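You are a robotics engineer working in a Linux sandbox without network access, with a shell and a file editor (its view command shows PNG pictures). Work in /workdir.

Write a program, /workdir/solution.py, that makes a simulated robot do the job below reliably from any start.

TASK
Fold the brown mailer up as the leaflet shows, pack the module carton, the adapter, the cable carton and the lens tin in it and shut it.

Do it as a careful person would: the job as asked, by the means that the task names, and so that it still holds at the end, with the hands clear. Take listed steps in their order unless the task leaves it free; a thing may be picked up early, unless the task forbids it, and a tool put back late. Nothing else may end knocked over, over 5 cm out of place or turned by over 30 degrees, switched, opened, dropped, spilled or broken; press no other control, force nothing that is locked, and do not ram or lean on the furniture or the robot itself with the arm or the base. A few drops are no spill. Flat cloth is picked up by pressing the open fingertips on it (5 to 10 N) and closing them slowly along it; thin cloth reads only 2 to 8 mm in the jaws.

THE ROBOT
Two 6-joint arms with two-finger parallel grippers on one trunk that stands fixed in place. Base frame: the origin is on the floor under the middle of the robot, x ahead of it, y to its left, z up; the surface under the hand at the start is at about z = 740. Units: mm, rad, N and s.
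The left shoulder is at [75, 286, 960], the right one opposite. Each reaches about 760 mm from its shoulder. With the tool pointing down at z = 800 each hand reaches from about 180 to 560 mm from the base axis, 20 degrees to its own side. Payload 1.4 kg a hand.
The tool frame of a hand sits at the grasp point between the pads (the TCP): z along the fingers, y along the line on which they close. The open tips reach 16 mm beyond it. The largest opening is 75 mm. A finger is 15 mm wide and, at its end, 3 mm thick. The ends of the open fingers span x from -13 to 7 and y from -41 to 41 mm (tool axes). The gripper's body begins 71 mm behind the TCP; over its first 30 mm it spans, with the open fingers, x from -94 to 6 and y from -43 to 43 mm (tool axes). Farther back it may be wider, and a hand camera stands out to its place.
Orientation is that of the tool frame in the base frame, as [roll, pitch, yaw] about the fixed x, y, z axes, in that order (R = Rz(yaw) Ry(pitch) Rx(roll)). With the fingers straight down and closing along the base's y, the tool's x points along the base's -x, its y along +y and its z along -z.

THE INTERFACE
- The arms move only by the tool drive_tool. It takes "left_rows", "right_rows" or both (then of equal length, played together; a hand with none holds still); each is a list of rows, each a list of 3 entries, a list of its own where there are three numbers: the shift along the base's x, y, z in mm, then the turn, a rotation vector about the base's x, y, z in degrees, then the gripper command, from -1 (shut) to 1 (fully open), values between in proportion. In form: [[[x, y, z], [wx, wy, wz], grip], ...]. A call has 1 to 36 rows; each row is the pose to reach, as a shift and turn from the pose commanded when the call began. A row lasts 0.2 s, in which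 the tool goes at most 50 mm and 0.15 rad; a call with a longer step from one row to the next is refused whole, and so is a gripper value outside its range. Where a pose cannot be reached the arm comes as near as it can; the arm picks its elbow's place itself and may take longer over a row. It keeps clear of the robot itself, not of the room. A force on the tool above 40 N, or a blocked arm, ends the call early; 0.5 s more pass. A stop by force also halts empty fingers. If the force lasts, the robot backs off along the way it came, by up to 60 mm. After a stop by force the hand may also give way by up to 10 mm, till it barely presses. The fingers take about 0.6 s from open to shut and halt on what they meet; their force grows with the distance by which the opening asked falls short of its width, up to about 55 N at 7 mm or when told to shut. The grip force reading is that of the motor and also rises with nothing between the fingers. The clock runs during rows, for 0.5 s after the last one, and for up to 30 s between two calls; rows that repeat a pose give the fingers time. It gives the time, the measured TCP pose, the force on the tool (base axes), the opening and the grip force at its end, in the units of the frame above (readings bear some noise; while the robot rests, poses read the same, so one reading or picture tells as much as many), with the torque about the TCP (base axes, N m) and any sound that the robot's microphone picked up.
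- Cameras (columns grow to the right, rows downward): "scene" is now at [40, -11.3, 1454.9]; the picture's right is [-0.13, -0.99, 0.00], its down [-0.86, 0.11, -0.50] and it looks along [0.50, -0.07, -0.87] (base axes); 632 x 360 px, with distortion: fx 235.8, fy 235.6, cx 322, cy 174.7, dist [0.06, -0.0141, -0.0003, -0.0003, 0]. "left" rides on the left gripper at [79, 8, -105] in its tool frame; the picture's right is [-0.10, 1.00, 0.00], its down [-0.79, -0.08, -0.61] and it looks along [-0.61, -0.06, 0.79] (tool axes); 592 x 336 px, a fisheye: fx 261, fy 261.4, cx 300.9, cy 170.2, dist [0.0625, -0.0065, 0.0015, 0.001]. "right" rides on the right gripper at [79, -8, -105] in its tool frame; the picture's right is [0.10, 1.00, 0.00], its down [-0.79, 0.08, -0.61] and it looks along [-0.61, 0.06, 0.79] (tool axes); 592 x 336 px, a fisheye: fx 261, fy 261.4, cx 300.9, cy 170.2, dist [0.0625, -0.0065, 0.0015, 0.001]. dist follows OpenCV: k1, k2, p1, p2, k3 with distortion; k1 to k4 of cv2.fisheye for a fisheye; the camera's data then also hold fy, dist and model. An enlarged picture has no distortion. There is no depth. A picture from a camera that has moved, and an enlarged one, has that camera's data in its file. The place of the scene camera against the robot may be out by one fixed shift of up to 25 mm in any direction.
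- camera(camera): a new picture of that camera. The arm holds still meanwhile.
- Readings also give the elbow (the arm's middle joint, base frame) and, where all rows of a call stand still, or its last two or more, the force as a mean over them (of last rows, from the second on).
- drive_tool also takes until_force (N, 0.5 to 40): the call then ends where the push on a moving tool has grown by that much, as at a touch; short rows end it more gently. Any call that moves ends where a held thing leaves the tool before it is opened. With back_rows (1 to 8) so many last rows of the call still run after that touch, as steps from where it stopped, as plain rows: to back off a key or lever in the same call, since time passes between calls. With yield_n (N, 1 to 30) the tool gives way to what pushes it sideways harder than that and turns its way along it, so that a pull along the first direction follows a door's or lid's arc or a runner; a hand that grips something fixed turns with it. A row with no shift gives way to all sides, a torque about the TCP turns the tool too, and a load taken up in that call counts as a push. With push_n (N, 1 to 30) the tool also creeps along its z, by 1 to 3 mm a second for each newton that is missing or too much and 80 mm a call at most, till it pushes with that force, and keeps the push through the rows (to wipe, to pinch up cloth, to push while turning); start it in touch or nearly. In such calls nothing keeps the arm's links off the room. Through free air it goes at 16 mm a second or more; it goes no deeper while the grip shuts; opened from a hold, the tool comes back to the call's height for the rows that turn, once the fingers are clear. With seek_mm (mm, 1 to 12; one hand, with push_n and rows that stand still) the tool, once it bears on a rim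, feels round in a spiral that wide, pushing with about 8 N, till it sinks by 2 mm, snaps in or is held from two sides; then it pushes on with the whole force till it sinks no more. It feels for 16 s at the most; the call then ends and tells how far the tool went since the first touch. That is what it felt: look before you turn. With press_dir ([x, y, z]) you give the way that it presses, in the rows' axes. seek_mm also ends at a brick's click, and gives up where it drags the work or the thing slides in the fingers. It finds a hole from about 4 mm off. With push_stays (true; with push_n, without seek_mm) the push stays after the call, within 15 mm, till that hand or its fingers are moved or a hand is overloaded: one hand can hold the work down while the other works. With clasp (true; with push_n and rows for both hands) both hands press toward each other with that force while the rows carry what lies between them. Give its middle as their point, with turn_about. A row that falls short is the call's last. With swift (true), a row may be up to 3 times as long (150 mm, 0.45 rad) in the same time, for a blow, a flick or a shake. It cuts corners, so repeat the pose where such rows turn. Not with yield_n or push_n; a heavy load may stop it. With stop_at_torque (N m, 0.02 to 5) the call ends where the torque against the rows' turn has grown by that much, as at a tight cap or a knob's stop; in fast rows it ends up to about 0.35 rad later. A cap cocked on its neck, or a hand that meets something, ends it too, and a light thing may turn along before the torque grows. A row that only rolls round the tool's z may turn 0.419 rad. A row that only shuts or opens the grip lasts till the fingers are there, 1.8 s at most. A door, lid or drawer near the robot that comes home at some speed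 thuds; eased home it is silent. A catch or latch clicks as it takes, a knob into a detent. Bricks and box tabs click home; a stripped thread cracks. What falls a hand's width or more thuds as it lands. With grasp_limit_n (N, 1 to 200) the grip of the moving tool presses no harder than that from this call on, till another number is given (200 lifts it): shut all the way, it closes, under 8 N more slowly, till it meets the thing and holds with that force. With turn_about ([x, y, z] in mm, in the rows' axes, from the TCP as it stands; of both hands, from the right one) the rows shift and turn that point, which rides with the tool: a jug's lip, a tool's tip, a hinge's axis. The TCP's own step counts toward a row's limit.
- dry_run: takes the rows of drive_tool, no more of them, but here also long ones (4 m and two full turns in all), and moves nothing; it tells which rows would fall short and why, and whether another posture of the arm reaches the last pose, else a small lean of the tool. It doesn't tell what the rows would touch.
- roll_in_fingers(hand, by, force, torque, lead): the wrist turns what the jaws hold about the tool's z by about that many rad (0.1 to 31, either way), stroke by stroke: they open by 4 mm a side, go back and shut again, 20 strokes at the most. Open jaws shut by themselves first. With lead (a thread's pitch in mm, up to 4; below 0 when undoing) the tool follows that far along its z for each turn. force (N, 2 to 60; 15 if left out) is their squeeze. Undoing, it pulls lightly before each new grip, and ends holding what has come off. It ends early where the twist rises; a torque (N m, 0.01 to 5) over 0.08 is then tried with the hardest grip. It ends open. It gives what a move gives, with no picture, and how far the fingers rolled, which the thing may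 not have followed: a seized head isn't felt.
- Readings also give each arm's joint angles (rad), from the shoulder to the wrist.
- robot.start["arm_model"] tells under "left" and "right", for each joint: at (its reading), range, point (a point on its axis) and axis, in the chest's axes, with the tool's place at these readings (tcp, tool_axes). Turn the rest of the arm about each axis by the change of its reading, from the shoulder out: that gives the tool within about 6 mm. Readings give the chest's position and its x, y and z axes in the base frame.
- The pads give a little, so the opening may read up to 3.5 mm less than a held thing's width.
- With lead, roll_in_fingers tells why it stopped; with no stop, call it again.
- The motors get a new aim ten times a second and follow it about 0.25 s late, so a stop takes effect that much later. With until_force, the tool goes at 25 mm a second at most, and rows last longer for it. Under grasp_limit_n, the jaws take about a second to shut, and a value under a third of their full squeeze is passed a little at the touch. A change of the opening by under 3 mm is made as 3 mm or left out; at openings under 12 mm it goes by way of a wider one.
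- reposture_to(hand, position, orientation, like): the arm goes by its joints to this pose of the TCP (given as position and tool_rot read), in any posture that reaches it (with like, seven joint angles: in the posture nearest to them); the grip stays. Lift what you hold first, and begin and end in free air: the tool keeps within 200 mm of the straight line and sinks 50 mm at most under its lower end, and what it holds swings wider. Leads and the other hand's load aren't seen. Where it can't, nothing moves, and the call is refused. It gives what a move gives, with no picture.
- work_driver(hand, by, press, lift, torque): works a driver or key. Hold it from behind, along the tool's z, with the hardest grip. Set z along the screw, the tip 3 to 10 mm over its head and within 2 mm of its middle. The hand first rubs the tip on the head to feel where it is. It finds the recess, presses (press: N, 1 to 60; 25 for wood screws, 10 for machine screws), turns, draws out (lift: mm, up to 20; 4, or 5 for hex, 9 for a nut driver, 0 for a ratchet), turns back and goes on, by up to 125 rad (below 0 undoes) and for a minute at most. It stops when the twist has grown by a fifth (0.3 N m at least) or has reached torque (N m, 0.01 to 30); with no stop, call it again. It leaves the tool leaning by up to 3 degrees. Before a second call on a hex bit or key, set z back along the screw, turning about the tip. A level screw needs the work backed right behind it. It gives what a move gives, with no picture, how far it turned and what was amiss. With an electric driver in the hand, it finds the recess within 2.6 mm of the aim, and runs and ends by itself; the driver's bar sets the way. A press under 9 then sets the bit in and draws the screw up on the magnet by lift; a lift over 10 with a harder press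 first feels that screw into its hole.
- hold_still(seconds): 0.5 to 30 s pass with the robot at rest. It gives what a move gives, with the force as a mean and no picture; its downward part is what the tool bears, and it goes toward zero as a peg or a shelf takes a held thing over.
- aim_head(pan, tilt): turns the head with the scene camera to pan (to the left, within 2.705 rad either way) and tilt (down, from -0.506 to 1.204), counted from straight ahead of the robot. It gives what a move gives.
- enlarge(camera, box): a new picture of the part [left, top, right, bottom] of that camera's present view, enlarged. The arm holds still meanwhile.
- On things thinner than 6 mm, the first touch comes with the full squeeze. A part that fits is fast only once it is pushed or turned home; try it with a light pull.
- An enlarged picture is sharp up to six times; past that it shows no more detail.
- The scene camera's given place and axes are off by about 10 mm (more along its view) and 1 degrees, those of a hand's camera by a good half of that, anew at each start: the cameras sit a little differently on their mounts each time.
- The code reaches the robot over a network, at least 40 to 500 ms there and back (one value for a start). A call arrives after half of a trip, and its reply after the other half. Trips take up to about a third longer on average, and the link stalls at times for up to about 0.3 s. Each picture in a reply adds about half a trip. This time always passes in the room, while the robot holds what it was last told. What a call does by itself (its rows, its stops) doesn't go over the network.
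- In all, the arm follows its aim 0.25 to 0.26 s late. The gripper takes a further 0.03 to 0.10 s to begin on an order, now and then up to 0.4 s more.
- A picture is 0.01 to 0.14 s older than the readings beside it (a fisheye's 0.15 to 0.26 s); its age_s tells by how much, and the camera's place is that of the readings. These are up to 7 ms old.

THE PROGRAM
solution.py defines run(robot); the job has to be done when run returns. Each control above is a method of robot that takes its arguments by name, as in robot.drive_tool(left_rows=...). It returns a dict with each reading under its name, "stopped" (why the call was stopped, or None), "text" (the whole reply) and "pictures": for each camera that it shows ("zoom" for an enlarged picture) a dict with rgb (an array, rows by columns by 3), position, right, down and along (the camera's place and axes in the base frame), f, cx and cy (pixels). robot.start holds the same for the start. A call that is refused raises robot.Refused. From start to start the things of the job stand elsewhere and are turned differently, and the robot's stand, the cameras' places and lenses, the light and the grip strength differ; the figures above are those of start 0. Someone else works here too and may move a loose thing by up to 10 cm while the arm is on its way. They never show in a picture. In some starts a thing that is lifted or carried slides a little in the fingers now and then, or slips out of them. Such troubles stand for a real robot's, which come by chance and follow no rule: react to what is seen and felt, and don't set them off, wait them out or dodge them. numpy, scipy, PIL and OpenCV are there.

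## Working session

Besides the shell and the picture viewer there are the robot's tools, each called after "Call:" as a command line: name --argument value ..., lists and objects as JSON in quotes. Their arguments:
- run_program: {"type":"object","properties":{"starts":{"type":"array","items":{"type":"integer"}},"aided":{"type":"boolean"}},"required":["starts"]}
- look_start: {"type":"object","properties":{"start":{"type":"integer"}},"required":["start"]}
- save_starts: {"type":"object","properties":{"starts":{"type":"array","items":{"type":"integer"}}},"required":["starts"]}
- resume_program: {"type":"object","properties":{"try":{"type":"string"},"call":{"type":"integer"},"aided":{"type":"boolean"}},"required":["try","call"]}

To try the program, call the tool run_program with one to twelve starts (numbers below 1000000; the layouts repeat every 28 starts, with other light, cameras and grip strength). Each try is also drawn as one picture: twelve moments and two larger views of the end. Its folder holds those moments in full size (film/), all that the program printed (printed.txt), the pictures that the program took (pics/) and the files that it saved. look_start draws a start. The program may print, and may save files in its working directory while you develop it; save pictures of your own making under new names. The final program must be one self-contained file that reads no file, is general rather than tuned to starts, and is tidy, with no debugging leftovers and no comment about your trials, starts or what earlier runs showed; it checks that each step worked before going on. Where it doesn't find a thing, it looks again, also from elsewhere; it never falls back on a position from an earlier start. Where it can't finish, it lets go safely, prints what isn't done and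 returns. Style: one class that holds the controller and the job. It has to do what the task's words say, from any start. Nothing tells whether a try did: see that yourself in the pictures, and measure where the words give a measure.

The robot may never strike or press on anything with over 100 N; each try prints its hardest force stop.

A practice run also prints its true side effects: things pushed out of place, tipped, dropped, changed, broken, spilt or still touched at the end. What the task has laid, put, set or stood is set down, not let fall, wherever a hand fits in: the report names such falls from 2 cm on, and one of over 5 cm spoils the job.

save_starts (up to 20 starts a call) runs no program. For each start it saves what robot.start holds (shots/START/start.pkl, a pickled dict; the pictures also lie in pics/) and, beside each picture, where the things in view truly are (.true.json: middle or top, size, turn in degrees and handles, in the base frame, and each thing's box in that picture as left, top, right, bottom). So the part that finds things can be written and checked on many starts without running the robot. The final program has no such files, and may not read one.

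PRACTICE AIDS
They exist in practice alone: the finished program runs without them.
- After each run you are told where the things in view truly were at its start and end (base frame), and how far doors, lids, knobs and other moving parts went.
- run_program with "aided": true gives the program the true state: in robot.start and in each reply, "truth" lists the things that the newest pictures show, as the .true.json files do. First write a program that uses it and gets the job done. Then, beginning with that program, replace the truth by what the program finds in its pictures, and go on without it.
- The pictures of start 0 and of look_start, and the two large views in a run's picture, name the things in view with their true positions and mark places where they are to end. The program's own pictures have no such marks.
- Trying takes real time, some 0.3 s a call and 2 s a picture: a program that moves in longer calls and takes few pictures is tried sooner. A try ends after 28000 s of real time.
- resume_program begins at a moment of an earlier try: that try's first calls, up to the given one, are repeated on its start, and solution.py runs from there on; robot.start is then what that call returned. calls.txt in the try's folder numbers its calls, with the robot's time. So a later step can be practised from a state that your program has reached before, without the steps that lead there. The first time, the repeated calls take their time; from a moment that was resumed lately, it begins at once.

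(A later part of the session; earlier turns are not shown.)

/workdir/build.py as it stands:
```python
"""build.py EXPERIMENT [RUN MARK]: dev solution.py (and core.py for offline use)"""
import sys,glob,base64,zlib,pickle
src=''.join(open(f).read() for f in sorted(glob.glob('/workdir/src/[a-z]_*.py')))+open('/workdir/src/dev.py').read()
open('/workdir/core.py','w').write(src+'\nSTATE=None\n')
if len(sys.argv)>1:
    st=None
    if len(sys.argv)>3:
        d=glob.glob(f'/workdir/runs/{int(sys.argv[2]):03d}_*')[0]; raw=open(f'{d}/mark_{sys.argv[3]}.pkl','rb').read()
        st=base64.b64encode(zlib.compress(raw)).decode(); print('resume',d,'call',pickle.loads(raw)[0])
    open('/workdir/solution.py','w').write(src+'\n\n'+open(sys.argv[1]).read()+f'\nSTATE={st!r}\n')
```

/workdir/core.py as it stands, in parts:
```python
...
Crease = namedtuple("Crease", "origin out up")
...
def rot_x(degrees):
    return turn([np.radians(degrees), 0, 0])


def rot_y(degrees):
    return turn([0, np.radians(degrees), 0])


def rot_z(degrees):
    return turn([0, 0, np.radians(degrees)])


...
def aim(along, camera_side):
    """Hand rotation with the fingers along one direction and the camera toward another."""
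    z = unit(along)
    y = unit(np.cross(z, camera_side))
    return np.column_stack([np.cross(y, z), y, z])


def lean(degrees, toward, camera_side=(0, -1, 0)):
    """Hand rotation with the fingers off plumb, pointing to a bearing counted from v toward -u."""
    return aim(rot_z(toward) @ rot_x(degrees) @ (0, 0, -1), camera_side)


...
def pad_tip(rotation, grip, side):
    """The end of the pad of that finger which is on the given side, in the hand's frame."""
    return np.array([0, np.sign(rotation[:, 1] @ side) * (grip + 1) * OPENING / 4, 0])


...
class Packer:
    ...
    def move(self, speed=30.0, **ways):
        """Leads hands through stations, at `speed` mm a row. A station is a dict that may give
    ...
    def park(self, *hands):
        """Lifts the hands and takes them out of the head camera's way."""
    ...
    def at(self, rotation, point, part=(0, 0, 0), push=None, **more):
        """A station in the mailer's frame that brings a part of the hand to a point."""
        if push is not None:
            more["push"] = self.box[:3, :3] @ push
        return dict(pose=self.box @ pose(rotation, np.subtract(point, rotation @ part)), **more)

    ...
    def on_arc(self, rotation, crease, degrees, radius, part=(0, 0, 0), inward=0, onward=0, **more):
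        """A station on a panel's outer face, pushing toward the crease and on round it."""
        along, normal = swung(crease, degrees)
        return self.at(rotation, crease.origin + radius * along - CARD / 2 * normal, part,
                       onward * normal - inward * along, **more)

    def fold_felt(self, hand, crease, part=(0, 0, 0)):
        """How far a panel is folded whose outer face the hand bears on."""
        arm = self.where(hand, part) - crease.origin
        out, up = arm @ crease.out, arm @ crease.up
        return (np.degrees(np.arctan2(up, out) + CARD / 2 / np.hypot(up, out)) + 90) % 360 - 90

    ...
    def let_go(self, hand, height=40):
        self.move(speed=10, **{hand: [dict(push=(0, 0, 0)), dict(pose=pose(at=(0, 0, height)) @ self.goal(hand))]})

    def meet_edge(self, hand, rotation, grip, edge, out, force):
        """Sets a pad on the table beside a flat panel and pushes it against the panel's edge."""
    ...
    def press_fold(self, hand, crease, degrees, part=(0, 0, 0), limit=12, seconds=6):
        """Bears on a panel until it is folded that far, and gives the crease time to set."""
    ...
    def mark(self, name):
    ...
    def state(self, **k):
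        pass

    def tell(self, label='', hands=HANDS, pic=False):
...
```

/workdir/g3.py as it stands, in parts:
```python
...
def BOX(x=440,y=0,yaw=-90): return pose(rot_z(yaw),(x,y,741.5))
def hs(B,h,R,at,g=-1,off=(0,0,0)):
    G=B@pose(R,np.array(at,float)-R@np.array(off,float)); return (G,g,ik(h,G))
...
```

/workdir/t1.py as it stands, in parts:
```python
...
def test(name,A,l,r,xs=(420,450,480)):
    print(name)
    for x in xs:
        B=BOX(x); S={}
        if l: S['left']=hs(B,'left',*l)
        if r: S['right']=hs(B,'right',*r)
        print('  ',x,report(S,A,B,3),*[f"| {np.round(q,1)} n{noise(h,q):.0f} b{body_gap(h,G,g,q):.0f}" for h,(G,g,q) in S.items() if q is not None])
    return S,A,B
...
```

```bash
cd /workdir && cat g3.py t1.py; ls runs; ls runs/022_start4; cat runs/022_start4/printed.txt | cut -c1-260 | tail -30
```

```text
"""offline geometry: hands, arms, card; clearances and pictures"""
from core import *
from scipy.spatial import ConvexHull, cKDTree
import pickle
np.set_printoptions(precision=2,suppress=True,linewidth=200)
_d=pickle.load(open('/workdir/shots/4/start.pkl','rb'))
ARM={h:make_arm(_d['arm_model'][h],np.array(_d['chest position'])) for h in HANDS}
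SEC=[(16,-6,6,3),(4,-16,6,4.5),(-5,-24,6,6),(-16,-34,6,9),(-25,-44,6,12),(-36,-56,6,16),(-46,-75,6,20),(-52,-94,6,21),(-66,-94,6,22)]
def boxv(x,y,z): return np.array([(a,b,c) for a in x for b in y for c in z],float)
def cyl(a,b,r,n=12):
    a,b=np.array(a,float),np.array(b,float); z=unit(b-a); x=unit(np.cross(z,[0.3,0.5,0.81])); y=np.cross(z,x); t=np.arange(n)*2*np.pi/n
    ring=r*(np.outer(np.cos(t),x)+np.outer(np.sin(t),y)); return np.r_[a+ring,b+ring]
def surf(V,step):
    out=[V]
    for s in ConvexHull(V).simplices:
        T=V[s]; e=[np.linalg.norm(T[(i+1)%3]-T[(i+2)%3]) for i in range(3)]; k=int(np.argmin(e)); a,b,c=T[k],T[(k+1)%3],T[(k+2)%3]
        for t in np.linspace(0,1,int(max(e)/step)+2)[1:]:
            p,q=a+(b-a)*t,a+(c-a)*t; out.append(np.linspace(p,q,int(np.linalg.norm(p-q)/step)+2))
    P=np.vstack(out); return P[np.unique(np.round(P/(0.6*step)),axis=0,return_index=True)[1]] if step>2 else P[np.unique(np.round(P/0.9),axis=0,return_index=True)[1]]
FING=[np.r_[boxv(a[1:3],(0,a[3]),(a[0]-16,)),boxv(b[1:3],(0,b[3]),(b[0]-16,))] for a,b in zip(SEC,SEC[1:])]
FP=np.vstack([surf(V,1.5 if i<1 else 2.5 if i<4 else 4) for i,V in enumerate(FING)])
def body(h):
    s=-SIDE[h]
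    return [boxv((-94,6),(-43,43),(-82,-111)),cyl((-44,0,-111),(-44,0,-175),30),boxv((75,97),(8*s-12,8*s+12),(-122,-146)),cyl((0,0,-135),(80,8*s,-138),6,6)]
BP={h:np.vstack([surf(V,5) for V in body(h)]) for h in HANDS}
def half(grip): return (grip+1)/2*38
def hand_pieces(h,G,grip):
    P=[(V+(0,half(grip),0))*(1,s,1) for V in FING for s in(1,-1)]+body(h)
    return [carry(G,V) for V in P]
def hand_points(h,G,grip):
    return carry(G,np.r_[FP+(0,half(grip),0),(FP+(0,half(grip),0))*(1,-1,1),BP[h]])
def arm_caps(h,q,arm=None):
    tip,P,A=chain(arm or ARM[h],q)
    c=carry(tip,(-44,0,-183))
    return [(P[1],P[2],38),(P[2],P[3],30),(P[3]-A[3]*15,P[3]+A[3]*15,32),(P[3],P[4],28),(P[4]+A[4]*-5,c+(c-P[4])*0.3,30)]
def arm_points(h,q,arm=None):
    out=[]
    for a,b,r in arm_caps(h,q,arm):
        n=int(np.linalg.norm(b-a)/10)+2; ring=cyl(a,b,r,16)[:16]-a
        out+=[(np.linspace(a,b,n)[:,None]+ring).reshape(-1,3)]
    return np.vstack(out)
# ---- card
def mir(P,s): return np.array(P,float)*(s,1)
def sym(P): P=np.array(P,float); return np.r_[P,P[::-1]*(-1,1)]
PAN={'floor':(None,None,None,sym([(96.7,-55),(96.7,55)])),
 'F':('floor',(0,-56.5),(-1,0),sym([(95,-57),(95,-113.8)])),
 'B':('floor',(0,56.5),(1,0),sym([(95,57),(95,114)])),
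 'L':('B',(0,114.7),(1,0),sym([(87.3,115),(87.3,224)])),
 'K':('L',(0,224.2),(1,0),sym([(82.3,225),(82.3,254),(76,270),(61,276.2)]))}
for n,s in(('l',-1),('r',1)):
    ear=[(95.5,59.3),(142.8,59.3),(146.3,63),(146.3,96.4),(121.6,110.4),(95.5,112.3)]
    PAN[n+'fe']=('F',(95*s,0),(0,-s),mir(ear,s)*(1,-1)); PAN[n+'be']=('B',(95*s,0),(0,-s),mir(ear,s))
    PAN[n+'O']=('floor',(98.2*s,0),(0,-s),mir([(98.5,-58),(156.2,-58),(156.2,58),(98.5,58)],s))
    PAN[n+'T']=(n+'O',(156.2*s,0),(0,-s),mir([(156.2,-53.7),(163.1,-53.7),(163.1,53.7),(156.2,53.7)],s))
    PAN[n+'I']=(n+'T',(163.1*s,0),(0,-s),mir([(163.1,-53.6),(218,-50.8),(218,50.8),(163.1,53.6)],s))
    PAN[n+'W']=('L',(87.3*s,0),(0,-s),mir([(87.5,117.3),(102.8,122.2),(120.2,138.6),(135.6,163.4),(135.6,200.6),(87.5,217.8)],s))
def panel_poses(A):
    out={}
    for n,(par,pt,ax,poly) in PAN.items():
        if par is None: out[n]=np.eye(4); continue
        R=turn(np.radians(A.get(n,0))*np.r_[ax,0.]); p=np.r_[pt,0.]; out[n]=out[par]@pose(R,p-R@p)
    return out
EQ={n:ConvexHull(v[3]).equations for n,v in PAN.items()}
def card_gaps(P,A,B=np.eye(4)):
    """signed distance of points to each panel"""
    out={}
    for n,M in panel_poses(A).items():
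        Q=carry(invert(B@M),P); a=(Q[:,:2]@EQ[n][:,:2].T+EQ[n][:,2]).max(1); b=np.abs(Q[:,2])-1.5
        out[n]=np.where((a>0)&(b>0),np.hypot(a,b),np.maximum(a,b))
    return out
def card_pieces(A,B): return [carry(B@M,np.r_[np.c_[PAN[n][3],PAN[n][3][:,0]*0+1.5],np.c_[PAN[n][3],PAN[n][3][:,0]*0-1.5]]) for n,M in panel_poses(A).items()]
def ik(h,G,margin=0.08,arm=None):
    s=SIDE[h]
    for q0 in ([0.4*s,0.9,1.3,0.9,1.57,0.],[0.6*s,0.8,2.2,-0.5,1.57,0.]):
        q=inverse(arm or ARM[h],G,np.array(q0),margin)
        if q is not None: return q
def hands_gap(S,arms=ARM):
    P={h:np.r_[hand_points(h,G,g)[::3],arm_points(h,q,arms[h])] for h,(G,g,q) in S.items()}
    return cKDTree(P['left']).query(P['right'])[0].min()
def body_gap(h,G,g,q):
    P=np.r_[hand_points(h,G,g)[::3],arm_points(h,q)]; P=P[np.linalg.norm(P-(60,-300*SIDE[h],960),axis=1)>120]
    d=np.abs(P-(0,0,890))-(135,380,25); return np.linalg.norm(np.maximum(d,0),axis=1).min()+min(d.max(1).min(),0)
def report(S,A,B,lim=6):
    """S: hand -> (pose, grip, q)"""
    s=''
    for h,(G,g,q) in S.items():
        P=hand_points(h,G,g)
        if q is not None: P=np.r_[P,arm_points(h,q)]
        s+=f' {h[0]}:'+('' if q is not None else 'NOIK ')
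        for n,d in card_gaps(P,A,B).items():
            if d.min()<lim: s+=f"{n}={d.min():.1f}(z{carry(invert(G),P[d.argmin()])[2]:.0f}) "
        if P[:,2].min()-B[2,3]+1.5<lim: s+=f'table={P[:,2].min()-B[2,3]+1.5:.1f} '
    if len(S)==2 and all(v[2] is not None for v in S.values()): s+=f' hands {hands_gap(S):.0f}'
    return s
def render(pieces,B,az,el,scale=1.0,size=(420,340),centre=(0,10,60)):
    """orthographic, z-buffered; az 0 looks from the robot"""
    f=np.array([np.sin(np.radians(-az))*np.cos(np.radians(el)),np.cos(np.radians(az))*np.cos(np.radians(el)),-np.sin(np.radians(el))])
    r=np.array([np.cos(np.radians(az)),np.sin(np.radians(az)),0]); R=np.array([r,np.cross(f,r),f])
    im=np.full((size[1],size[0],3),235,np.uint8); Z=np.full(im.shape[:2],1e9,np.float32)
    for V,col in pieces:
        Q=(carry(invert(B),V)-centre)@R.T*scale+(size[0]/2,size[1]/2,0); H=ConvexHull(Q,qhull_options='QJ')
        for s,e in zip(H.simplices,H.equations):
            if e[2]>-0.02: continue
            T=Q[s]; x0,y0=np.maximum(np.floor(T[:,:2].min(0)),0).astype(int); x1,y1=np.minimum(np.ceil(T[:,:2].max(0))+1,size).astype(int)
            if x1<=x0 or y1<=y0: continue
            m=np.zeros((y1-y0,x1-x0),np.uint8); cv2.fillConvexPoly(m,np.int32((T[:,:2]-(x0,y0))*16),1,8,4)
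            X,Y=np.meshgrid(np.arange(x0,x1),np.arange(y0,y1)); z=np.clip(-(e[0]*X+e[1]*Y+e[3])/e[2],T[:,2].min(),T[:,2].max())
            k=(m>0)&(z<Z[y0:y1,x0:x1]); Z[y0:y1,x0:x1][k]=z[k]; im[y0:y1,x0:x1][k]=np.clip(np.array(col)*(0.62+0.38*(e[:3]@unit([0.4,-0.6,-0.7]))),0,255)
    E=np.zeros(Z.shape,bool); E[1:]|=np.abs(np.diff(Z,axis=0))>6; E[:,1:]|=np.abs(np.diff(Z,axis=1))>6; im[E]//=3
    return im
def scene(S,A,B):
    P=[(V,(110,170,230)) for V in card_pieces(A,B)]
    for h,(G,g,q) in S.items():
        col=(230,140,110) if h=='left' else (120,200,120)
        P+=[(V,col) for V in hand_pieces(h,G,g)]
        if q is not None: P+=[(cyl(a,b,r,10),(215,215,215)) for a,b,r in arm_caps(h,q)[1:]]
    return P
def show(frames,views=((0,20),(90,0)),cols=None,scale=0.8,out='/workdir/tmp/a.png',**k):
    from mont import mont
    ims=[render(scene(S,A,B),B,*v,scale=scale,**k) for S,A,B in frames for v in views]
    mont(ims,cols or min(len(ims),4),out,1,[i//len(views) for i in range(len(ims))])
def BOX(x=440,y=0,yaw=-90): return pose(rot_z(yaw),(x,y,741.5))
def hs(B,h,R,at,g=-1,off=(0,0,0)):
    G=B@pose(R,np.array(at,float)-R@np.array(off,float)); return (G,g,ik(h,G))
if __name__=='__main__':
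    B=BOX(469,-13,-95); fr=[]
    for A,l,r in [({},(aim((0.2,0,-1),(-1,0,0)),(10,10,1.5),1),(aim((0,0.12,-1),(1,0,0)),(30,-126,25),-1)),
                  (dict(F=90,B=90,lfe=90,rfe=90,lbe=90,rbe=90,lO=90,lT=90,lI=90,rO=45,L=20,K=60,lW=80),(aim((0.3,0,-1),(0,-1,0)),(-30,0,1.5),-1),(aim((-0.4,0,-1),(0,-1,0)),(190,0,80),-1))]:
        S={'left':hs(B,'left',*l),'right':hs(B,'right',*r)}; print(report(S,A,B)); fr.append((S,A,B))
    show(fr)
from g3 import *
from reach import noise
def test(name,A,l,r,xs=(420,450,480)):
    print(name)
    for x in xs:
        B=BOX(x); S={}
        if l: S['left']=hs(B,'left',*l)
        if r: S['right']=hs(B,'right',*r)
        print('  ',x,report(S,A,B,3),*[f"| {np.round(q,1)} n{noise(h,q):.0f} b{body_gap(h,G,g,q):.0f}" for h,(G,g,q) in S.items() if q is not None])
    return S,A,B
if __name__=='__main__':
    hold=(aim((0.7,0.1,-1),(0,-1,0)),(-45,15,4),-1)
    fr=[test('front lift',{},hold,(aim((0,0.2,-1),(1,0,0)),(72,-114,0),0.3,(0,-25,0))),
    test('front end',dict(F=152),hold,(aim((0,0.2,-1),(1,0,0)),(72,-17,24),0.3,(0,-25,0))),
    test('wing lift',dict(F=90),(aim((0.5,0.1,-1),(0,-1,0)),(-20,10,4),-1),(aim((-0.35,0.2,-1),(0,-1,0)),(136,170,0),-0.4,(0,11,0))),
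    test('wing lift 0',dict(F=90),None,(aim((-0.35,0,-1),(0,-1,0)),(136,170,0),-0.4,(0,11,0))),
    test('wing lift oblique',dict(F=90),None,(rot_z(-32)@aim((-0.35,0,-1),(0,-1,0)),(128,150,0),-0.4,(0,11,0)))]
    show(fr[:3])
003_start7
004_start7
005_start7
006_start4
007_start4
008_start4
009_start4
010_start4
011_start4
012_start4
013_start4
014_start22
015_start4
016_start4
017_start4
018_start4
019_start4
020_start4
021_start4
022_start4
calls.txt
film
film.png
log.pkl
mark_floor.pkl
mark_vee.pkl
pics
printed.txt
solution.py
  File "solution.py", line 393, in move
    self.send(asked)
    ~~~~~~~~~^^^^^^^
  File "solution.py", line 410, in send
    raise Trouble("a move was cut short: " + self.reading["text"])
<run_path>.Trouble: a move was cut short: clock: 112.4
left_position: [433.1, 38.1, 757.0]
left_tool_rot: [-2.63, 0.021, -3.08]
left_force: [1.4, -0.5, -0.4]
left_moment: [-0.12, -0.03, 0.04]
left_finger_gap: 0.0
left_gripper_force: 0.1
left_joint angles: [0.41, 0.89, 0.0, 1.566, 0.417, 1.129, 0.525]
left_elbow: [266.0, 210.1, 1125.9]
right_position: [342.3, -88.8, 798.3]
right_tool_rot: [-2.843, -0.042, -1.51]
right_force: [1.0, 0.5, 1.0]
right_moment: [-0.02, -0.01, -0.02]
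right_finger_gap: 48.7
right_gripper_force: 0.2
right_joint angles: [0.843, 0.482, 0.0, 2.047, 0.424, 1.808, -0.817]
right_elbow: [155.0, -194.0, 1193.9]
right joints allow a turn about the tool's z of: [2.967, -1.222]
chest position: [0.1, 0.0, 960.3]
chest axes: [[1.0, 0.0, 0.0], [0.0, 1.0, 0.0], [0.0, 0.0, 1.0]]
head pan, tilt: [-0.002, 1.0]
stops so far: 1, the hardest at 40 N
stopped in row 5 (left hand): the force on the tool passed its limit at 40 N (the readings are from after the stop); the commanded pose is now the measured one

real time 52 cpu 1
```

View /workdir/start0/pics/000_scene.png

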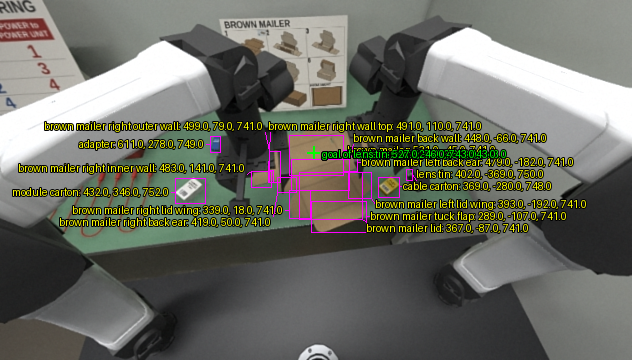

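```bash
cd /workdir && head -24 runs/022_start4/printed.txt | cut -c1-220; ls tmp pics | head -60; cat mont.py v.py off.py reach.py
```

```text
[37] hold:  box[416.0,-14.0,741.0] -90 t0 | l at[-25.1,71.8,3.0] err[-0.1,-4.2,-0.5] F[-3,-1,20]
[39] edge:  box[416.0,-14.0,742.0] -90 t0 | r at[53.4,-88.1,3.5] err[-1.6,2.2,-3.2] F[0,-3,0]
[40] to 3: B=4 F=1 box[416.0,-14.0,745.0] -90 t4 | r at[53.2,-87.6,16.0] err[-1.9,2.3,0.9] F[-1,-3,-1]
[41] to 8: B=8 F=2 lO=1 rO=1 box[416.0,-14.0,750.0] -90 t8 | r at[53.6,-86.0,30.4] err[-1.4,2.6,0.6] F[1,-3,-1]
[42] to 16: B=15 F=5 lO=2 rO=1 box[418.0,-14.0,757.0] -90 t15 | r at[54.8,-80.6,54.1] err[-0.2,2.2,1.3] F[1,-3,-3]
[43] to 30: B=28 F=5 lO=2 rO=2 box[423.0,-14.0,769.0] -90 t29 | r at[55.4,-64.2,90.6] err[0.4,2.0,0.3] F[0,-2,-3]
[44] to 45: B=42 F=5 lO=3 rO=2 box[431.0,-15.0,780.0] -90 t42 | r at[56.3,-40.0,122.0] err[1.3,-1.5,-2.0] F[4,-6,-2]
[45] to 56: B=52 F=5 lO=2 rO=2 box[438.0,-15.0,786.0] -90 t52 | r at[57.2,-17.4,140.8] err[2.2,-5.0,-1.2] F[3,-5,0]
[47] down: B=24 F=1 lO=3 rO=2 box[421.0,-15.0,764.0] -90 t24
[48] free: B=24 F=1 lO=1 rO=1 box[421.0,-15.0,765.0] -90 t24
MARK vee call 48 clock 92.7
[51] floor down: B=23 F=1 lO=1 box[415.0,-15.0,741.0] -90 t0 | l at[-47.4,12.9,-0.5] err[-2.4,-2.1,-4.0] F[-3,-3,24]
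MARK floor call 51 clock 101.7
[53] edge: B=23 F=2 lO=1 rO=1 box[415.0,-15.0,741.0] -90 t0 | r at[70.5,-87.8,4.9] err[-1.5,2.5,-1.8] F[6,-7,0]
[54] to 6 felt 6: B=23 F=8 lO=1 rO=1 box[416.0,-15.0,741.0] -90 t0 | r at[71.2,-86.8,12.0] err[-0.8,3.0,-0.1] F[-2,-3,-3]
[55] to 14 felt 14: B=23 F=15 lO=1 rO=1 box[416.0,-15.0,741.0] -90 t0 | r at[71.6,-85.2,19.0] err[-0.5,3.5,-1.0] F[0,-5,-4]
[56] to 24 felt 28: B=23 F=25 box[418.0,-16.0,741.0] -88 t0 | r at[73.2,-78.9,30.2] err[1.2,6.8,0.7] F[-4,0,-6]
Traceback (most recent call last):
  File "solution.py", line 663, in run
    experiment(p)
    ~~~~~~~~~~^^^
  File "solution.py", line 711, in experiment
    p.state(F=t); p.move(speed=4,right=[p.on_arc(R,front,t,r,part,n,f)]); p.tell(f'to {t} felt {p.fold_felt("right",front,part):.0f}',['right'])
                  ~~~~~~^^^^^^^^^^^^^^^^^^^^^^^^^^^^^^^^^^^^^^^^^^^^^^^^
pics:

tmp:
a.png
b.png
fit.pkl
m1.png
mosaic.png
sym.png
import cv2, numpy as np, sys
def mont(files,cols,out,scale=1,labels=None):
    ims=[cv2.imread(f) if isinstance(f,str) else f for f in files]
    h=max(i.shape[0] for i in ims); w=max(i.shape[1] for i in ims)
    rows=(len(ims)+cols-1)//cols
    M=np.zeros((rows*h,cols*w,3),np.uint8)
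    for k,i in enumerate(ims):
        i=i.copy()
        if labels: cv2.putText(i,str(labels[k]),(5,20),0,0.7,(0,255,255),2)
        M[(k//cols)*h:(k//cols)*h+i.shape[0],(k%cols)*w:(k%cols)*w+i.shape[1]]=i
    if scale!=1: M=cv2.resize(M,None,fx=scale,fy=scale,interpolation=cv2.INTER_AREA if scale<1 else cv2.INTER_CUBIC)
    cv2.imwrite(out,M)
"""v.py RUN [cols] [scale] [first:last or list]: montage of a run's own pictures"""
import sys,glob,os
from mont import *
d=glob.glob(f'/workdir/runs/{int(sys.argv[1]):03d}_*')[0]
f=[x for x in sorted(glob.glob(d+'/pics/*.png')) if not os.path.basename(x).startswith('000')]
cols=int(sys.argv[2]) if len(sys.argv)>2 else 3; sc=float(sys.argv[3]) if len(sys.argv)>3 else 0.8
if len(sys.argv)>4:
    a=sys.argv[4]
    f=eval(f'f[{a}]') if ':' in a else [f[int(i)] for i in a.split(',')]
print(len(f)); mont(f,cols,'/workdir/tmp/a.png',sc,[os.path.basename(x)[:3] for x in f])
"""offline helpers"""
from core import *
import pickle,json,glob,os
from mont import mont
np.set_printoptions(precision=2,suppress=True,linewidth=200)
def rundir(n): return glob.glob(f'/workdir/runs/{int(n):03d}_*')[0]
def load_pic(f):
    j=json.load(open(f[:-4]+'.json')); j['rgb']=cv2.imread(f)[...,::-1].copy(); return j
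def own_pics(n):
    """(call, name, args, reading, picture) for each picture call of a run"""
    d=rundir(n); L=pickle.load(open(d+'/log.pkl','rb'))
    f=[x for x in sorted(glob.glob(d+'/pics/*.png')) if not os.path.basename(x).startswith('000')]
    out=[]; last=None
    for c,name,k,r in L:
        if 'left_position' in r: last=r
        if name in('camera','enlarge'): out.append([c,name,k,last])
    return [o+[load_pic(x)] for o,x in zip(out,f[len(f)-len(out):])]
def load_state(n,name):
    _,d=pickle.load(open(f'{rundir(n)}/mark_{name}.pkl','rb'))
    p=Packer.__new__(Packer); p.__dict__.update(d); p.arms={h:Arm(*a) for h,a in p.arms.items()}; p.scene=View(*p.scene)
    class R: n=0; truth=[]
    p.robot=R(); return p
def draw(view,pts,col=(0,0,255),im=None,cam=None):
    im=view.rgb[...,::-1].copy() if im is None else im
    for u in project(view,pts,cam):
        if np.abs(u).max()<2000: cv2.circle(im,tuple(np.int32(u*8)),6,col,-1,cv2.LINE_AA,3)
    return im
from core import *
import pickle,sys
d=pickle.load(open('/workdir/shots/4/start.pkl','rb'))
ARM={h:make_arm(d['arm_model'][h],np.array(d['chest position'])) for h in HANDS}
def ik(h,G):
    for q0 in ([0.4,0.9,1.3,0.9,1.5,0.],[0.6,0.8,2.2,-0.5,1.5,0.]):
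        q=inverse(ARM[h],G,np.array(q0),0.08)
        if q is not None: return q
def noise(h,q):
    Jm=jacobian(ARM[h],q)[1].copy(); Jm[:3]/=1000
    return np.linalg.norm(np.abs(np.linalg.inv(Jm.T))[:3]@[.6,.6,.6,.1,.1,.1])
def show(at):
    """rows: lean from vertical; columns: azimuth the fingers point to (0 ahead, 90 inward); cell: force noise"""
    print('right hand at',at); az=range(-90,271,30); print('    ',*[f'{a:4d}' for a in az])
    for lean in (0,15,30,45,60,75):
        row=[]
        for a in az:
            z=rot_z(a)@rot_y(-lean)@[0,0,-1.]; best=None
            for r in (0,90,180,270):
                q=ik('right',pose(aim(z,(-0.77,-0.64,-0.9) if lean>5 else (-1,0,0))@rot_z(r),at))
                if q is not None: best=min(best or 99,noise('right',q))
            row.append(f'{best:4.0f}' if best else '   .')
        print(f'{lean:4d}',*row)
if __name__=='__main__':
    for at in [(280,-70,730),(375,0,745),(375,-100,800),(440,-100,800),(520,-100,760)]: show(at)
```

View /workdir/runs/022_start4/film.png

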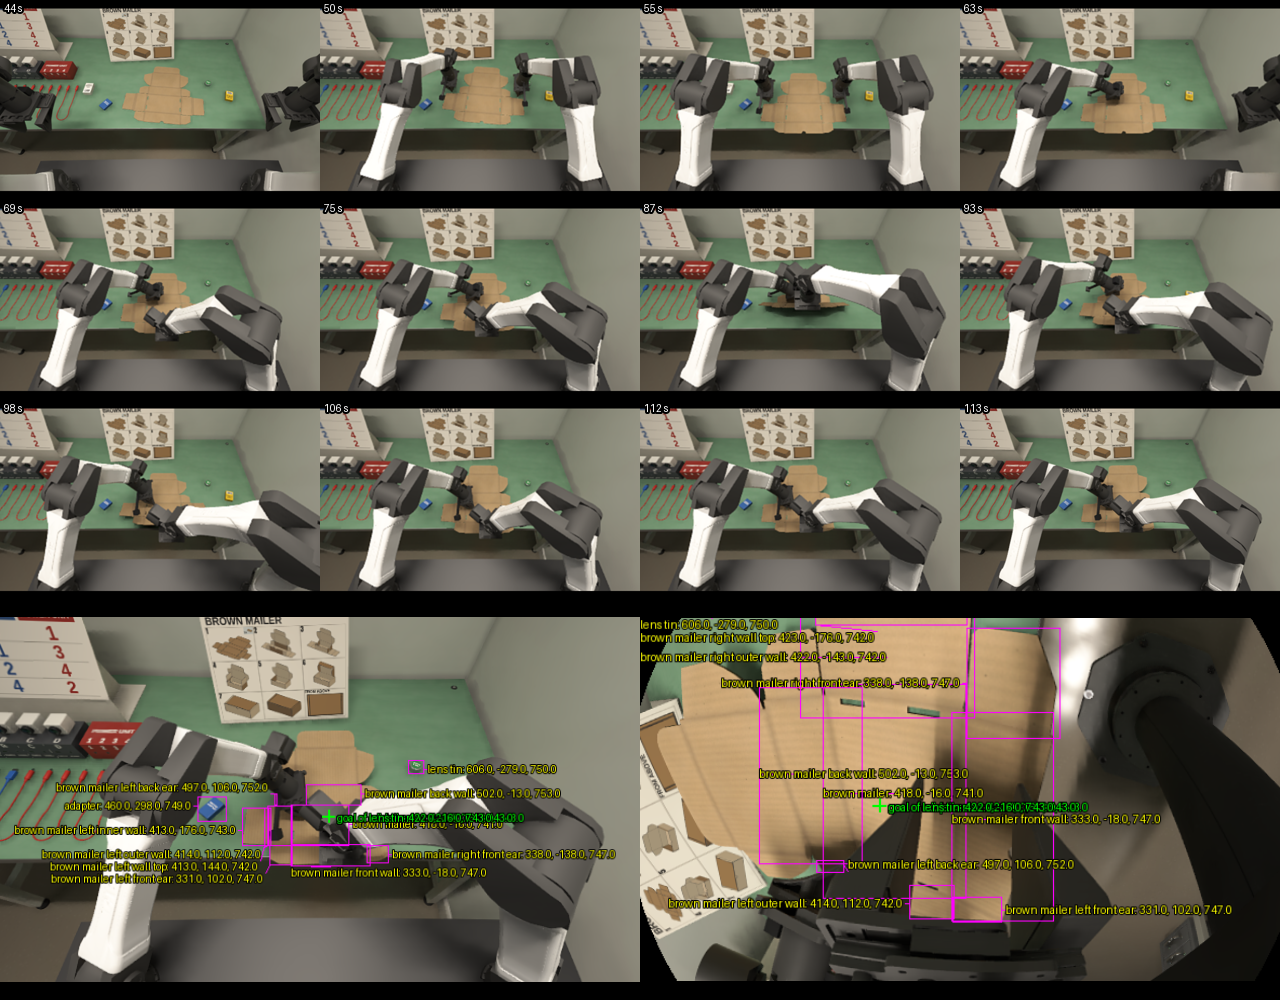

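```bash
cd /workdir && cat > t2.py <<'E'
from t1 import *
hold=(lean(30,-80),(-45,15,4),-1)
for lam in (18,25,30,35):
  for side in (0,15,30):
    R=rot_x(lam)@rot_y(side)@aim((0,0,-1),(1,0,0))
    part=pad_tip(R,0.3,(0,-1,0))
    test(f'lam {lam} side {side} z={np.round(R[:,2],2)}',{},hold,(R,(60,-114,0),0.3,part),xs=(424,450))
E
python3 t2.py
```

```text
lam 18 side 0 z=[ 0.    0.31 -0.95]
   424  l:floor=0.6(z0)  r:F=0.2(z-0) table=0.6  hands 65 | [0.4 0.9 1.6 0.4 1.1 0.5] n7 b88 | [ 0.9  0.6  2.   0.3  1.8 -0.7] n7 b105
   450  l:floor=0.6(z0)  r:F=0.2(z0) table=0.6  hands 65 | [0.4 0.9 1.5 0.5 1.1 0.4] n8 b82 | [ 0.9  0.6  1.9  0.3  1.8 -0.7] n7 b101
lam 18 side 15 z=[-0.26  0.3  -0.92]
   424  l:floor=0.6(z0)  r:F=-0.2(z0) table=-0.9  hands 85 | [0.4 0.9 1.6 0.4 1.1 0.5] n7 b88 | [ 0.8  0.5  2.3  0.   1.6 -0.8] n7 b111
   450  l:floor=0.6(z0)  r:F=-0.2(z0) table=-0.9  hands 85 | [0.4 0.9 1.5 0.5 1.1 0.4] n8 b82 | [ 0.8  0.5  2.2  0.   1.6 -0.8] n7 b113
lam 18 side 30 z=[-0.5   0.27 -0.82]
   424  l:floor=0.6(z0)  r:F=-0.2(z-2) table=-2.3  hands 106 | [0.4 0.9 1.6 0.4 1.1 0.5] n7 b88 | [ 0.7  0.4  2.5 -0.3  1.4 -0.9] n7 b96
   450  l:floor=0.6(z0)  r:F=-0.2(z-2) table=-2.3  hands 106 | [0.4 0.9 1.5 0.5 1.1 0.4] n8 b82 | [ 0.7  0.5  2.4 -0.2  1.3 -0.9] n7 b117
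lam 25 side 0 z=[ 0.    0.42 -0.91]
   424  l:floor=0.6(z0)  r:F=0.2(z0) table=0.2  hands 65 | [0.4 0.9 1.6 0.4 1.1 0.5] n7 b88 | [ 1.   0.6  2.1  0.2  1.9 -0.6] n7 b89
   450  l:floor=0.6(z0)  r:F=0.2(z0) table=0.2  hands 65 | [0.4 0.9 1.5 0.5 1.1 0.4] n8 b82 | [ 0.9  0.6  2.   0.2  1.9 -0.7] n7 b104
lam 25 side 15 z=[-0.26  0.41 -0.88]
   424  l:floor=0.6(z0)  r:F=-0.3(z0) table=-1.2  hands 86 | [0.4 0.9 1.6 0.4 1.1 0.5] n7 b88 | [ 0.9  0.4  2.4 -0.1  1.7 -0.8] n7 b86
   450  l:floor=0.6(z0)  r:F=-0.3(z0) table=-1.2  hands 86 | [0.4 0.9 1.5 0.5 1.1 0.4] n8 b82 | [ 0.8  0.5  2.3 -0.1  1.7 -0.8] n7 b106
lam 25 side 30 z=[-0.5   0.37 -0.78]
   424  l:floor=0.6(z0)  r:F=-0.3(z-2) table=-2.5  hands 114 | [0.4 0.9 1.6 0.4 1.1 0.5] n7 b88 | [ 0.8  0.4  2.6 -0.5  1.5 -0.9] n8 b72
   450  l:floor=0.6(z0)  r:F=-0.3(z-2) table=-2.5  hands 114 | [0.4 0.9 1.5 0.5 1.1 0.4] n8 b82 | [ 0.7  0.4  2.5 -0.4  1.4 -0.9] n7 b92
lam 30 side 0 z=[ 0.    0.5  -0.87]
   424  l:floor=0.6(z0)  r:F=0.2(z0) table=0.0  hands 66 | [0.4 0.9 1.6 0.4 1.1 0.5] n7 b88 | [ 1.   0.6  2.2  0.1  2.  -0.6] n7 b74
   450  l:floor=0.6(z0)  r:F=0.2(z0) table=0.0  hands 66 | [0.4 0.9 1.5 0.5 1.1 0.4] n8 b82 | [ 0.9  0.6  2.1  0.1  2.  -0.7] n7 b100
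lam 30 side 15 z=[-0.26  0.48 -0.84]
   424  l:floor=0.6(z0)  r:F=-0.4(z0) table=-1.3  hands 87 | [0.4 0.9 1.6 0.4 1.1 0.5] n7 b88 | [ 0.9  0.4  2.4 -0.3  1.8 -0.8] n7 b69
   450  l:floor=0.6(z0)  r:F=-0.4(z0) table=-1.3  hands 87 | [0.4 0.9 1.5 0.5 1.1 0.4] n8 b82 | [ 0.9  0.5  2.4 -0.2  1.8 -0.8] n7 b88
lam 30 side 30 z=[-0.5   0.43 -0.75]
   424  l:floor=0.6(z0)  r:F=-0.4(z-2) table=-2.6  hands 115 | [0.4 0.9 1.6 0.4 1.1 0.5] n7 b88 | [ 0.8  0.4  2.6 -0.6  1.5 -0.9] n8 b54
   450  l:floor=0.6(z0)  r:F=-0.4(z-2) table=-2.6  hands 115 | [0.4 0.9 1.5 0.5 1.1 0.4] n8 b82 | [ 0.7  0.4  2.5 -0.6  1.5 -0.9] n7 b74
lam 35 side 0 z=[ 0.    0.57 -0.82]
   424  l:floor=0.6(z0)  r:F=0.2(z0) table=-0.2  hands 67 | [0.4 0.9 1.6 0.4 1.1 0.5] n7 b88 | [ 1.   0.6  2.2  0.   2.1 -0.6] n7 b59
   450  l:floor=0.6(z0)  r:F=0.2(z0) table=-0.2  hands 67 | [0.4 0.9 1.5 0.5 1.1 0.4] n8 b82 | [ 1.   0.6  2.2  0.   2.1 -0.7] n7 b85
lam 35 side 15 z=[-0.26  0.55 -0.79]
   424  l:floor=0.6(z0)  r:F=-0.5(z-0) table=-1.5  hands 90 | [0.4 0.9 1.6 0.4 1.1 0.5] n7 b88 | [ 1.   0.5  2.5 -0.4  1.9 -0.8] n7 b51
   450  l:floor=0.6(z0)  r:F=-0.5(z-0) table=-1.5  hands 90 | [0.4 0.9 1.5 0.5 1.1 0.4] n8 b82 | [ 0.9  0.5  2.4 -0.4  1.8 -0.8] n7 b70
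lam 35 side 30 z=[-0.5   0.5  -0.71]
   424  l:floor=0.6(z0)  r:F=-0.5(z-2) table=-2.7  hands 118 | [0.4 0.9 1.6 0.4 1.1 0.5] n7 b88 | [ 0.8  0.4  2.7 -0.8  1.6 -0.9] n8 b37
   450  l:floor=0.6(z0)  r:F=-0.5(z-2) table=-2.7  hands 118 | [0.4 0.9 1.5 0.5 1.1 0.4] n8 b82 | [ 0.8  0.5  2.6 -0.7  1.6 -1. ] n7 b56
```

```bash
cd /workdir && cat > x.py <<'E'
def experiment(p):
    # front wall
    RL=lean(35,-80)
    p.move(speed=8,left=[dict(push=(0,0,-6)),p.at(RL,(-25,-36,3.5)),dict(push=(0,0,-14))]); p.state(B=24); p.tell('hold',['left'])
    R=lean(22,0,(1,0,0)); front=Crease(np.array([62,-56.5,0]),(0,-1,0),(0,0,1))
    part=p.meet_edge('right',R,0.3,(62,-113.8),(0,-1,0),5); p.tell('edge',['right'])
    for t,r,n,f in [(6,57,5,1),(14,57,5,2.5),(24,57,4,3),(40,56,2.5,2.5),(60,50,1,2.5),(75,45,0,2.5)]:
        p.state(F=t); p.move(speed=4,right=[p.on_arc(R,front,t,r,part,n,f)]); p.tell(f'to {t} felt {p.fold_felt("right",front,part):.0f}',['right'])
    p.move(speed=8,left=[p.at(RL,(-45,15,3.5))]); p.tell('slid',['left'])
    for t,r,n,f in [(90,45,0,3),(105,44,0,3.5),(125,44,0,4),(150,44,0,5)]:
        p.state(F=t); p.move(speed=4,right=[p.on_arc(R,front,t,r,part,n,f)]); p.tell(f'to {t} felt {p.fold_felt("right",front,part):.0f}',['right'])
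    print('felt',p.press_fold('right',front,152,part)); p.tell('set',[])
    p.state(F=90); p.move(speed=8,right=[p.on_arc(R,front,t,r,part) for t,r in[(125,46),(100,48),(70,55),(65,85)]]); p.tell('done',[]); p.mark('front')
    # back wall
    def back(u): return Crease(np.array([u,56.5,0]),(0,1,0),(0,0,1))
    RH=lean(58,90)
    p.move(right=[p.at(lean(35,60),(170,-30,90),grip=-1),p.at(RH,(175,170,30))]); 
    p.move(speed=8,left=[p.at(lean(40,-70),(-45,-25,3.5),push=(0,0,-10))]); p.tell('hold',['left'])
    p.move(speed=10,right=[p.at(RH,(160,178,11)),p.at(RH,(113,178,11))]); p.tell('hook',['right'])
    for t,r,u,f in [(20,124,113,0.5),(40,124,112,1),(60,124,110,1.5),(80,124,108,2)]:
        p.state(B=t+9); p.move(speed=10,right=[p.on_arc(RH,back(u),t,r,onward=f)]); p.tell(f'to {t}',['right'])
    p.state(B=48); p.move(speed=15,right=[p.on_arc(RH,back(u),t,r) for t,r,u in [(60,124,110),(35,124,110)]]); p.tell('back',[])
    p.let_go('left',75); p.move(left=[p.at(lean(45,-80),(-130,-15,75))]); p.hold('left',lean(45,-80),(-130,-15),12); p.tell('hold',['left']); p.mark('half')
    for t,r,u,l,f in [(60,124,110,58,1),(85,122,108,55,2),(105,90,85,45,3),(120,50,60,35,5),(135,46,55,35,6),(148,46,55,35,7)]:
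        p.state(B=t+3); p.move(speed=8,right=[p.on_arc(lean(l,90),back(u),t,r,onward=f)]); p.tell(f'to {t} felt {p.fold_felt("right",back(u)):.0f}',['right'])
    print('felt',p.press_fold('right',back(55),150)); p.tell('set',[])
    p.state(B=88); p.move(speed=10,right=[p.on_arc(lean(35,90),back(u),t,r) for t,r,u in [(125,46,55),(100,46,60),(70,50,70)]]+[p.at(lean(35,90),(190,100,70))]); p.tell('done',[]); p.mark('back')
    p.let_go('left',75); p.park(); p.tell('end',[],pic=True); p.mark('walls')
E
python3 build.py x.py 22 floor && python3 fake.py v pic:7,17,20,27,33
```

```text
resume /workdir/runs/022_start4 call 51
0 l13 [0.5 0.8 1.9 0.2 1.1 0.6]  l:floor=-0.2(z-0)  r: hands 74 cmd 104 body 81
1 r3 [ 0.9  0.5  2.2  0.3  1.9 -0.7]  l:floor=-0.2(z-0)  r: hands 36 cmd 49 body 86
2 r13 [ 0.9  0.6  2.1  0.2  1.9 -0.7]  l:floor=-0.2(z-0)  r:F=-0.0(z0) table=-0.6  hands 26 cmd 37 body 88
3 r3 [ 0.9  0.5  2.1  0.3  1.9 -0.7]  l:floor=-0.2(z-0)  r:F=0.0(z0)  hands 25 cmd 44 body 88
4 r3 [ 0.9  0.5  2.1  0.3  1.9 -0.7]  l:floor=-0.2(z-0)  r:F=-0.0(z0)  hands 24 cmd 52 body 88
5 r3 [ 0.9  0.5  2.1  0.3  1.9 -0.8]  l:floor=-0.2(z-0)  r:F=-0.0(z0)  hands 24 cmd 59 body 88
6 r5 [ 0.9  0.5  2.1  0.4  1.9 -0.8]  l:floor=-0.2(z-0)  r:F=-0.4(z-1)  hands 23 cmd 66 body 88
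7 r6 [ 0.9  0.5  2.   0.4  1.9 -0.8]  l:floor=-0.2(z-0)  r:F=-0.9(z-6)  hands 22 cmd 62 body 88
8 r4 [ 0.8  0.5  2.   0.4  1.8 -0.8]  l:floor=-0.2(z-0)  r:F=-0.0(z0)  hands 21 cmd 58 body 88
9 l7 [0.4 0.9 1.6 0.3 1.1 0.5]  l:floor=-0.2(z0)  r:F=-0.0(z0)  hands 52 cmd 89 body 79
10 r4 [ 0.8  0.5  1.9  0.4  1.8 -0.9]  l:floor=-0.2(z0)  r:F=-0.0(z0)  hands 46 cmd 87 body 79
11 r4 [ 0.8  0.6  1.9  0.4  1.8 -0.9]  l:floor=-0.2(z0)  r:F=-0.0(z0)  hands 41 cmd 83 body 79
12 r5 [ 0.8  0.6  1.8  0.4  1.8 -0.9]  l:floor=-0.2(z0)  r:F=-0.0(z0)  hands 35 cmd 74 body 79
13 r6 [ 0.7  0.7  1.8  0.4  1.8 -0.9]  l:floor=-0.2(z0)  r:F=-0.0(z0)  hands 26 cmd 64 body 79
[0]    short 1.99 5.0
felt 150.00597921917608
14 r15 [ 0.9  0.4  2.   0.5  1.9 -0.8]  l:floor=-0.2(z0)  r: hands 85 cmd 120 body 79Traceback (most recent call last):
  File "/workdir/fake.py", line 23, in <module>
    try: g['experiment'](p); print('ok',len(frames))
         ~~~~~~~~~~~~~~~^^^
  File "/workdir/solution.py", line 709, in experiment
    p.move(right=[p.at(lean(35,60),(170,-30,90),grip=-1),p.at(RH,(175,170,30))]);
    ~~~~~~^^^^^^^^^^^^^^^^^^^^^^^^^^^^^^^^^^^^^^^^^^^^^^^^^^^^^^^^^^^^^^^^^^^^^^
  File "/workdir/solution.py", line 384, in move
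    rows = self.plan(ways, speed)
  File "/workdir/solution.py", line 365, in plan
    raise Trouble(f"the {hand} hand cannot reach {np.round(end[:3, 3])}")
<run_path>.Trouble: the right hand cannot reach [ 595. -192.  771.]

During handling of the above exception, another exception occurred:

Traceback (most recent call last):
  File "/workdir/fake.py", line 26, in <module>
    if a.startswith('pic:'): g3.show([frames[int(i)] for i in a[4:].split(',')])
                                      ~~~~~~^^^^^^^^
IndexError: list index out of range
```

```bash
cd /workdir && cat > t2.py <<'E'
from t1 import *
B=BOX(430)
for at in [(160,165,11),(113,172,11),(112,160,75)]:
  print(at)
  for l in (45,55,65):
    row=[]
    for b in (30,45,60,75,90):
      R=lean(l,b,rot_z(b+90)@(0,1,0)); G,g,q=hs(B,'right',R,at)
      row.append('-' if q is None else f"{np.round(q,1)}")
    print(' ',l,*row)
E
python3 t2.py
```

```text
(160, 165, 11)
  45 [ 0.1  0.9  1.7 -0.2  1.3  1.2] [ 0.   1.   1.5 -0.   1.1  1. ] [0.  1.1 1.2 0.3 0.9 0.7] [0.  1.4 0.7 0.8 0.8 0.4] -
  55 [ 0.1  0.9  1.9 -0.6  1.2  1.3] [ 0.   1.   1.7 -0.3  1.   1.1] [-0.   1.1  1.4  0.1  0.8  0.8] [-0.   1.4  0.8  0.7  0.6  0.4] -
  65 [ 0.   1.   1.9 -0.9  1.1  1.4] [-0.   1.1  1.7 -0.7  0.9  1.2] [-0.1  1.2  1.4 -0.2  0.6  0.9] [-0.1  1.4  0.9  0.5  0.5  0.5] -
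(113, 172, 11)
  45 [ 0.2  0.9  1.7 -0.2  1.3  1.3] [ 0.1  1.   1.5 -0.   1.1  1.1] [0.1 1.1 1.2 0.3 1.  0.8] [0.1 1.4 0.6 0.8 0.8 0.5] -
  55 [ 0.2  1.   1.8 -0.6  1.3  1.4] [ 0.1  1.   1.6 -0.4  1.   1.1] [ 0.1  1.1  1.3 -0.   0.8  0.9] [0.1 1.4 0.8 0.6 0.7 0.5] -
  65 [ 0.2  1.1  1.9 -0.9  1.2  1.4] [ 0.1  1.1  1.7 -0.7  0.9  1.2] [ 0.   1.2  1.4 -0.3  0.7  1. ] [0.  1.4 0.9 0.3 0.5 0.6] -
(112, 160, 75)
  45 [ 0.2  0.7  1.7 -0.1  1.3  1.3] [0.1 0.8 1.5 0.1 1.1 1.1] [0.1 1.  1.3 0.4 1.  0.8] [0.1 1.2 0.7 0.8 0.8 0.5] -
  55 [ 0.2  0.8  1.9 -0.4  1.3  1.4] [ 0.1  0.8  1.7 -0.2  1.   1.1] [0.1 1.  1.4 0.1 0.8 0.9] [0.1 1.2 0.9 0.6 0.7 0.5] -
  65 [ 0.2  0.8  2.  -0.8  1.2  1.4] [ 0.1  0.9  1.8 -0.6  1.   1.2] [ 0.   1.   1.5 -0.2  0.7  1. ] [0.  1.2 1.1 0.3 0.5 0.6] -
```

```bash
cd /workdir && python3 - <<'E'
s=open('x.py').read()
s=s.replace("RH=lean(58,90)","RH=lean(58,62)")
s=s.replace("p.at(RH,(175,170,30))","p.at(RH,(175,150,30))").replace("p.at(RH,(160,178,11)),p.at(RH,(113,178,11))","p.at(RH,(155,165,11)),p.at(RH,(113,180,11))")
s=s.replace("""for t,r,u,f in [(20,124,113,0.5),(40,124,112,1),(60,124,110,1.5),(80,124,108,2)]:
        p.state(B=t+9); p.move(speed=10,right=[p.on_arc(RH,back(u),t,r,onward=f)])""","""for t,r,u,b,f in [(20,124,113,63,0.5),(40,124,112,70,1),(60,124,110,80,1.5),(80,124,108,90,2)]:
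        p.state(B=t+9); p.move(speed=10,right=[p.on_arc(lean(58,b),back(u),t,r,onward=f)])""")
s=s.replace("p.on_arc(RH,back(u),t,r) for t,r,u in [(60,124,110),(35,124,110)]","p.on_arc(lean(58,b),back(u),t,r) for t,r,u,b in [(60,124,110,80),(35,124,110,68)]")
s=s.replace("for t,r,u,l,f in [(60,124,110,58,1),(85,122,108,55,2),(105,90,85,45,3),(120,50,60,35,5),(135,46,55,35,6),(148,46,55,35,7)]","for t,r,u,l,b,f in [(60,124,110,58,80,1),(85,122,108,55,90,2),(105,90,85,45,90,3),(120,50,60,35,90,5),(135,46,55,35,90,6),(148,46,55,35,90,7)]").replace("p.on_arc(lean(l,90),back(u),t,r,onward=f)","p.on_arc(lean(l,b),back(u),t,r,onward=f)")
s=s.replace("(-25,-36,3.5)","(-35,-36,3.5)").replace("(-45,15,3.5)","(-52,15,3.5)")
open('x.py','w').write(s)
E
python3 build.py x.py 22 floor && python3 fake.py v pic:18,22,28,33 | tail -n +16
```

```text
resume /workdir/runs/022_start4 call 51
felt 150.00597921917608
14 r15 [ 0.9  0.4  2.   0.5  1.9 -0.8]  l:floor=-0.2(z0)  r: hands 88 cmd 125 body 80
15 r24 [-0.1  1.   1.5  0.1  0.7  0.4]  l:floor=-0.2(z0)  r: hands 255 cmd 270 body 79
16 l7 [ 0.4  0.7  2.  -0.1  1.1  0.6]  l:floor=-0.9(z0)  r: hands 272 cmd 288 body 79
17 r9 [0.  1.2 1.3 0.  0.7 0.5]  l:floor=-0.9(z0)  r:rW=1.2(z-45)  hands 228 cmd 250 body 69
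18 r4 [0.  1.1 1.3 0.1 0.7 0.5]  l:floor=-0.9(z0)  r:rW=-1.5(z-26)  hands 229 cmd 239 body 77
19 r5 [0.  1.  1.3 0.3 0.7 0.4]  l:floor=-0.9(z0)  r:rW=-1.5(z-26)  hands 210 cmd 230 body 82
20 r5 [0.  1.  1.2 0.7 0.6 0.2]  l:floor=-0.9(z0)  r:rW=-0.5(z-37)  hands 193 cmd 216 body 83
21 r5 [0.1 1.  1.1 1.  0.6 0. ]  l:floor=-0.9(z0)  r: hands 183 cmd 206 body 82
22 r8 [0.  1.  1.3 0.3 0.7 0.4]  l:floor=-0.9(z0)  r:rW=-1.3(z-34)  hands 213 cmd 228 body 79
23 l10 [0.4 0.5 2.  0.2 1.1 0.6]  l: r:rW=-1.3(z-34)  hands 229 cmd 226 body 79
24 l3 [0.1 0.6 1.9 0.4 0.8 0.3]  l: r:rW=-1.3(z-34)  hands 287 cmd 285 body 79
25 l3 [0.1 0.7 2.  0.2 0.8 0.3]  l: r:rW=-1.3(z-34)  hands 288 cmd 286 body 79
26 l6 [0.1 0.8 2.  0.2 0.8 0.3]  l:lO=-0.6(z0)  r:rW=-1.3(z-34)  hands 287 cmd 297 body 79
27 r7 [0.  1.  1.2 0.7 0.6 0.2]  l:lO=-0.6(z0)  r:rW=-1.5(z-19)  hands 277 cmd 295 body 83
28 r7 [0.1 0.9 1.2 1.  0.6 0.1]  l:lO=-0.6(z0)  r:rW=-0.5(z-30)  hands 271 cmd 288 body 87
29 r7 [0.2 0.8 1.5 0.7 0.8 0.2]  l:lO=-0.6(z0)  r:L=-1.2(z0) rW=-1.1(z-3)  hands 231 cmd 256 body 92
30 r7 [0.3 0.9 1.4 0.7 1.  0.3]  l:lO=-0.6(z0)  r:B=-1.5(z-4) L=0.9(z-5)  hands 194 cmd 231 body 85
31 r3 [0.3 0.9 1.5 0.6 1.  0.3]  l:lO=-0.6(z0)  r:B=-1.4(z-3)  hands 186 cmd 226 body 85
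32 r2 [0.3 0.9 1.5 0.6 1.  0.3]  l:lO=-0.6(z0)  r:B=-1.5(z0)  hands 184 cmd 227 body 85
[0]    short 2.01 7.0
felt 147.99079150363747
33 r23 [-0.   1.1  0.8  1.2  1.  -0.1]  l:lO=-0.6(z0)  r: hands 339 cmd 367 body 72
34 l11 [0.1 0.6 1.9 0.4 0.8 0.3]  l: r: hands 333 cmd 334 body 72
35 l11 [-0.4 -0.1  1.9  1.4  1.6 -0.4] r11 [-0.4 -0.1  1.9  1.3  1.6 -0.5]  l: r: hands 527 cmd 526 body 110
ok 36
```

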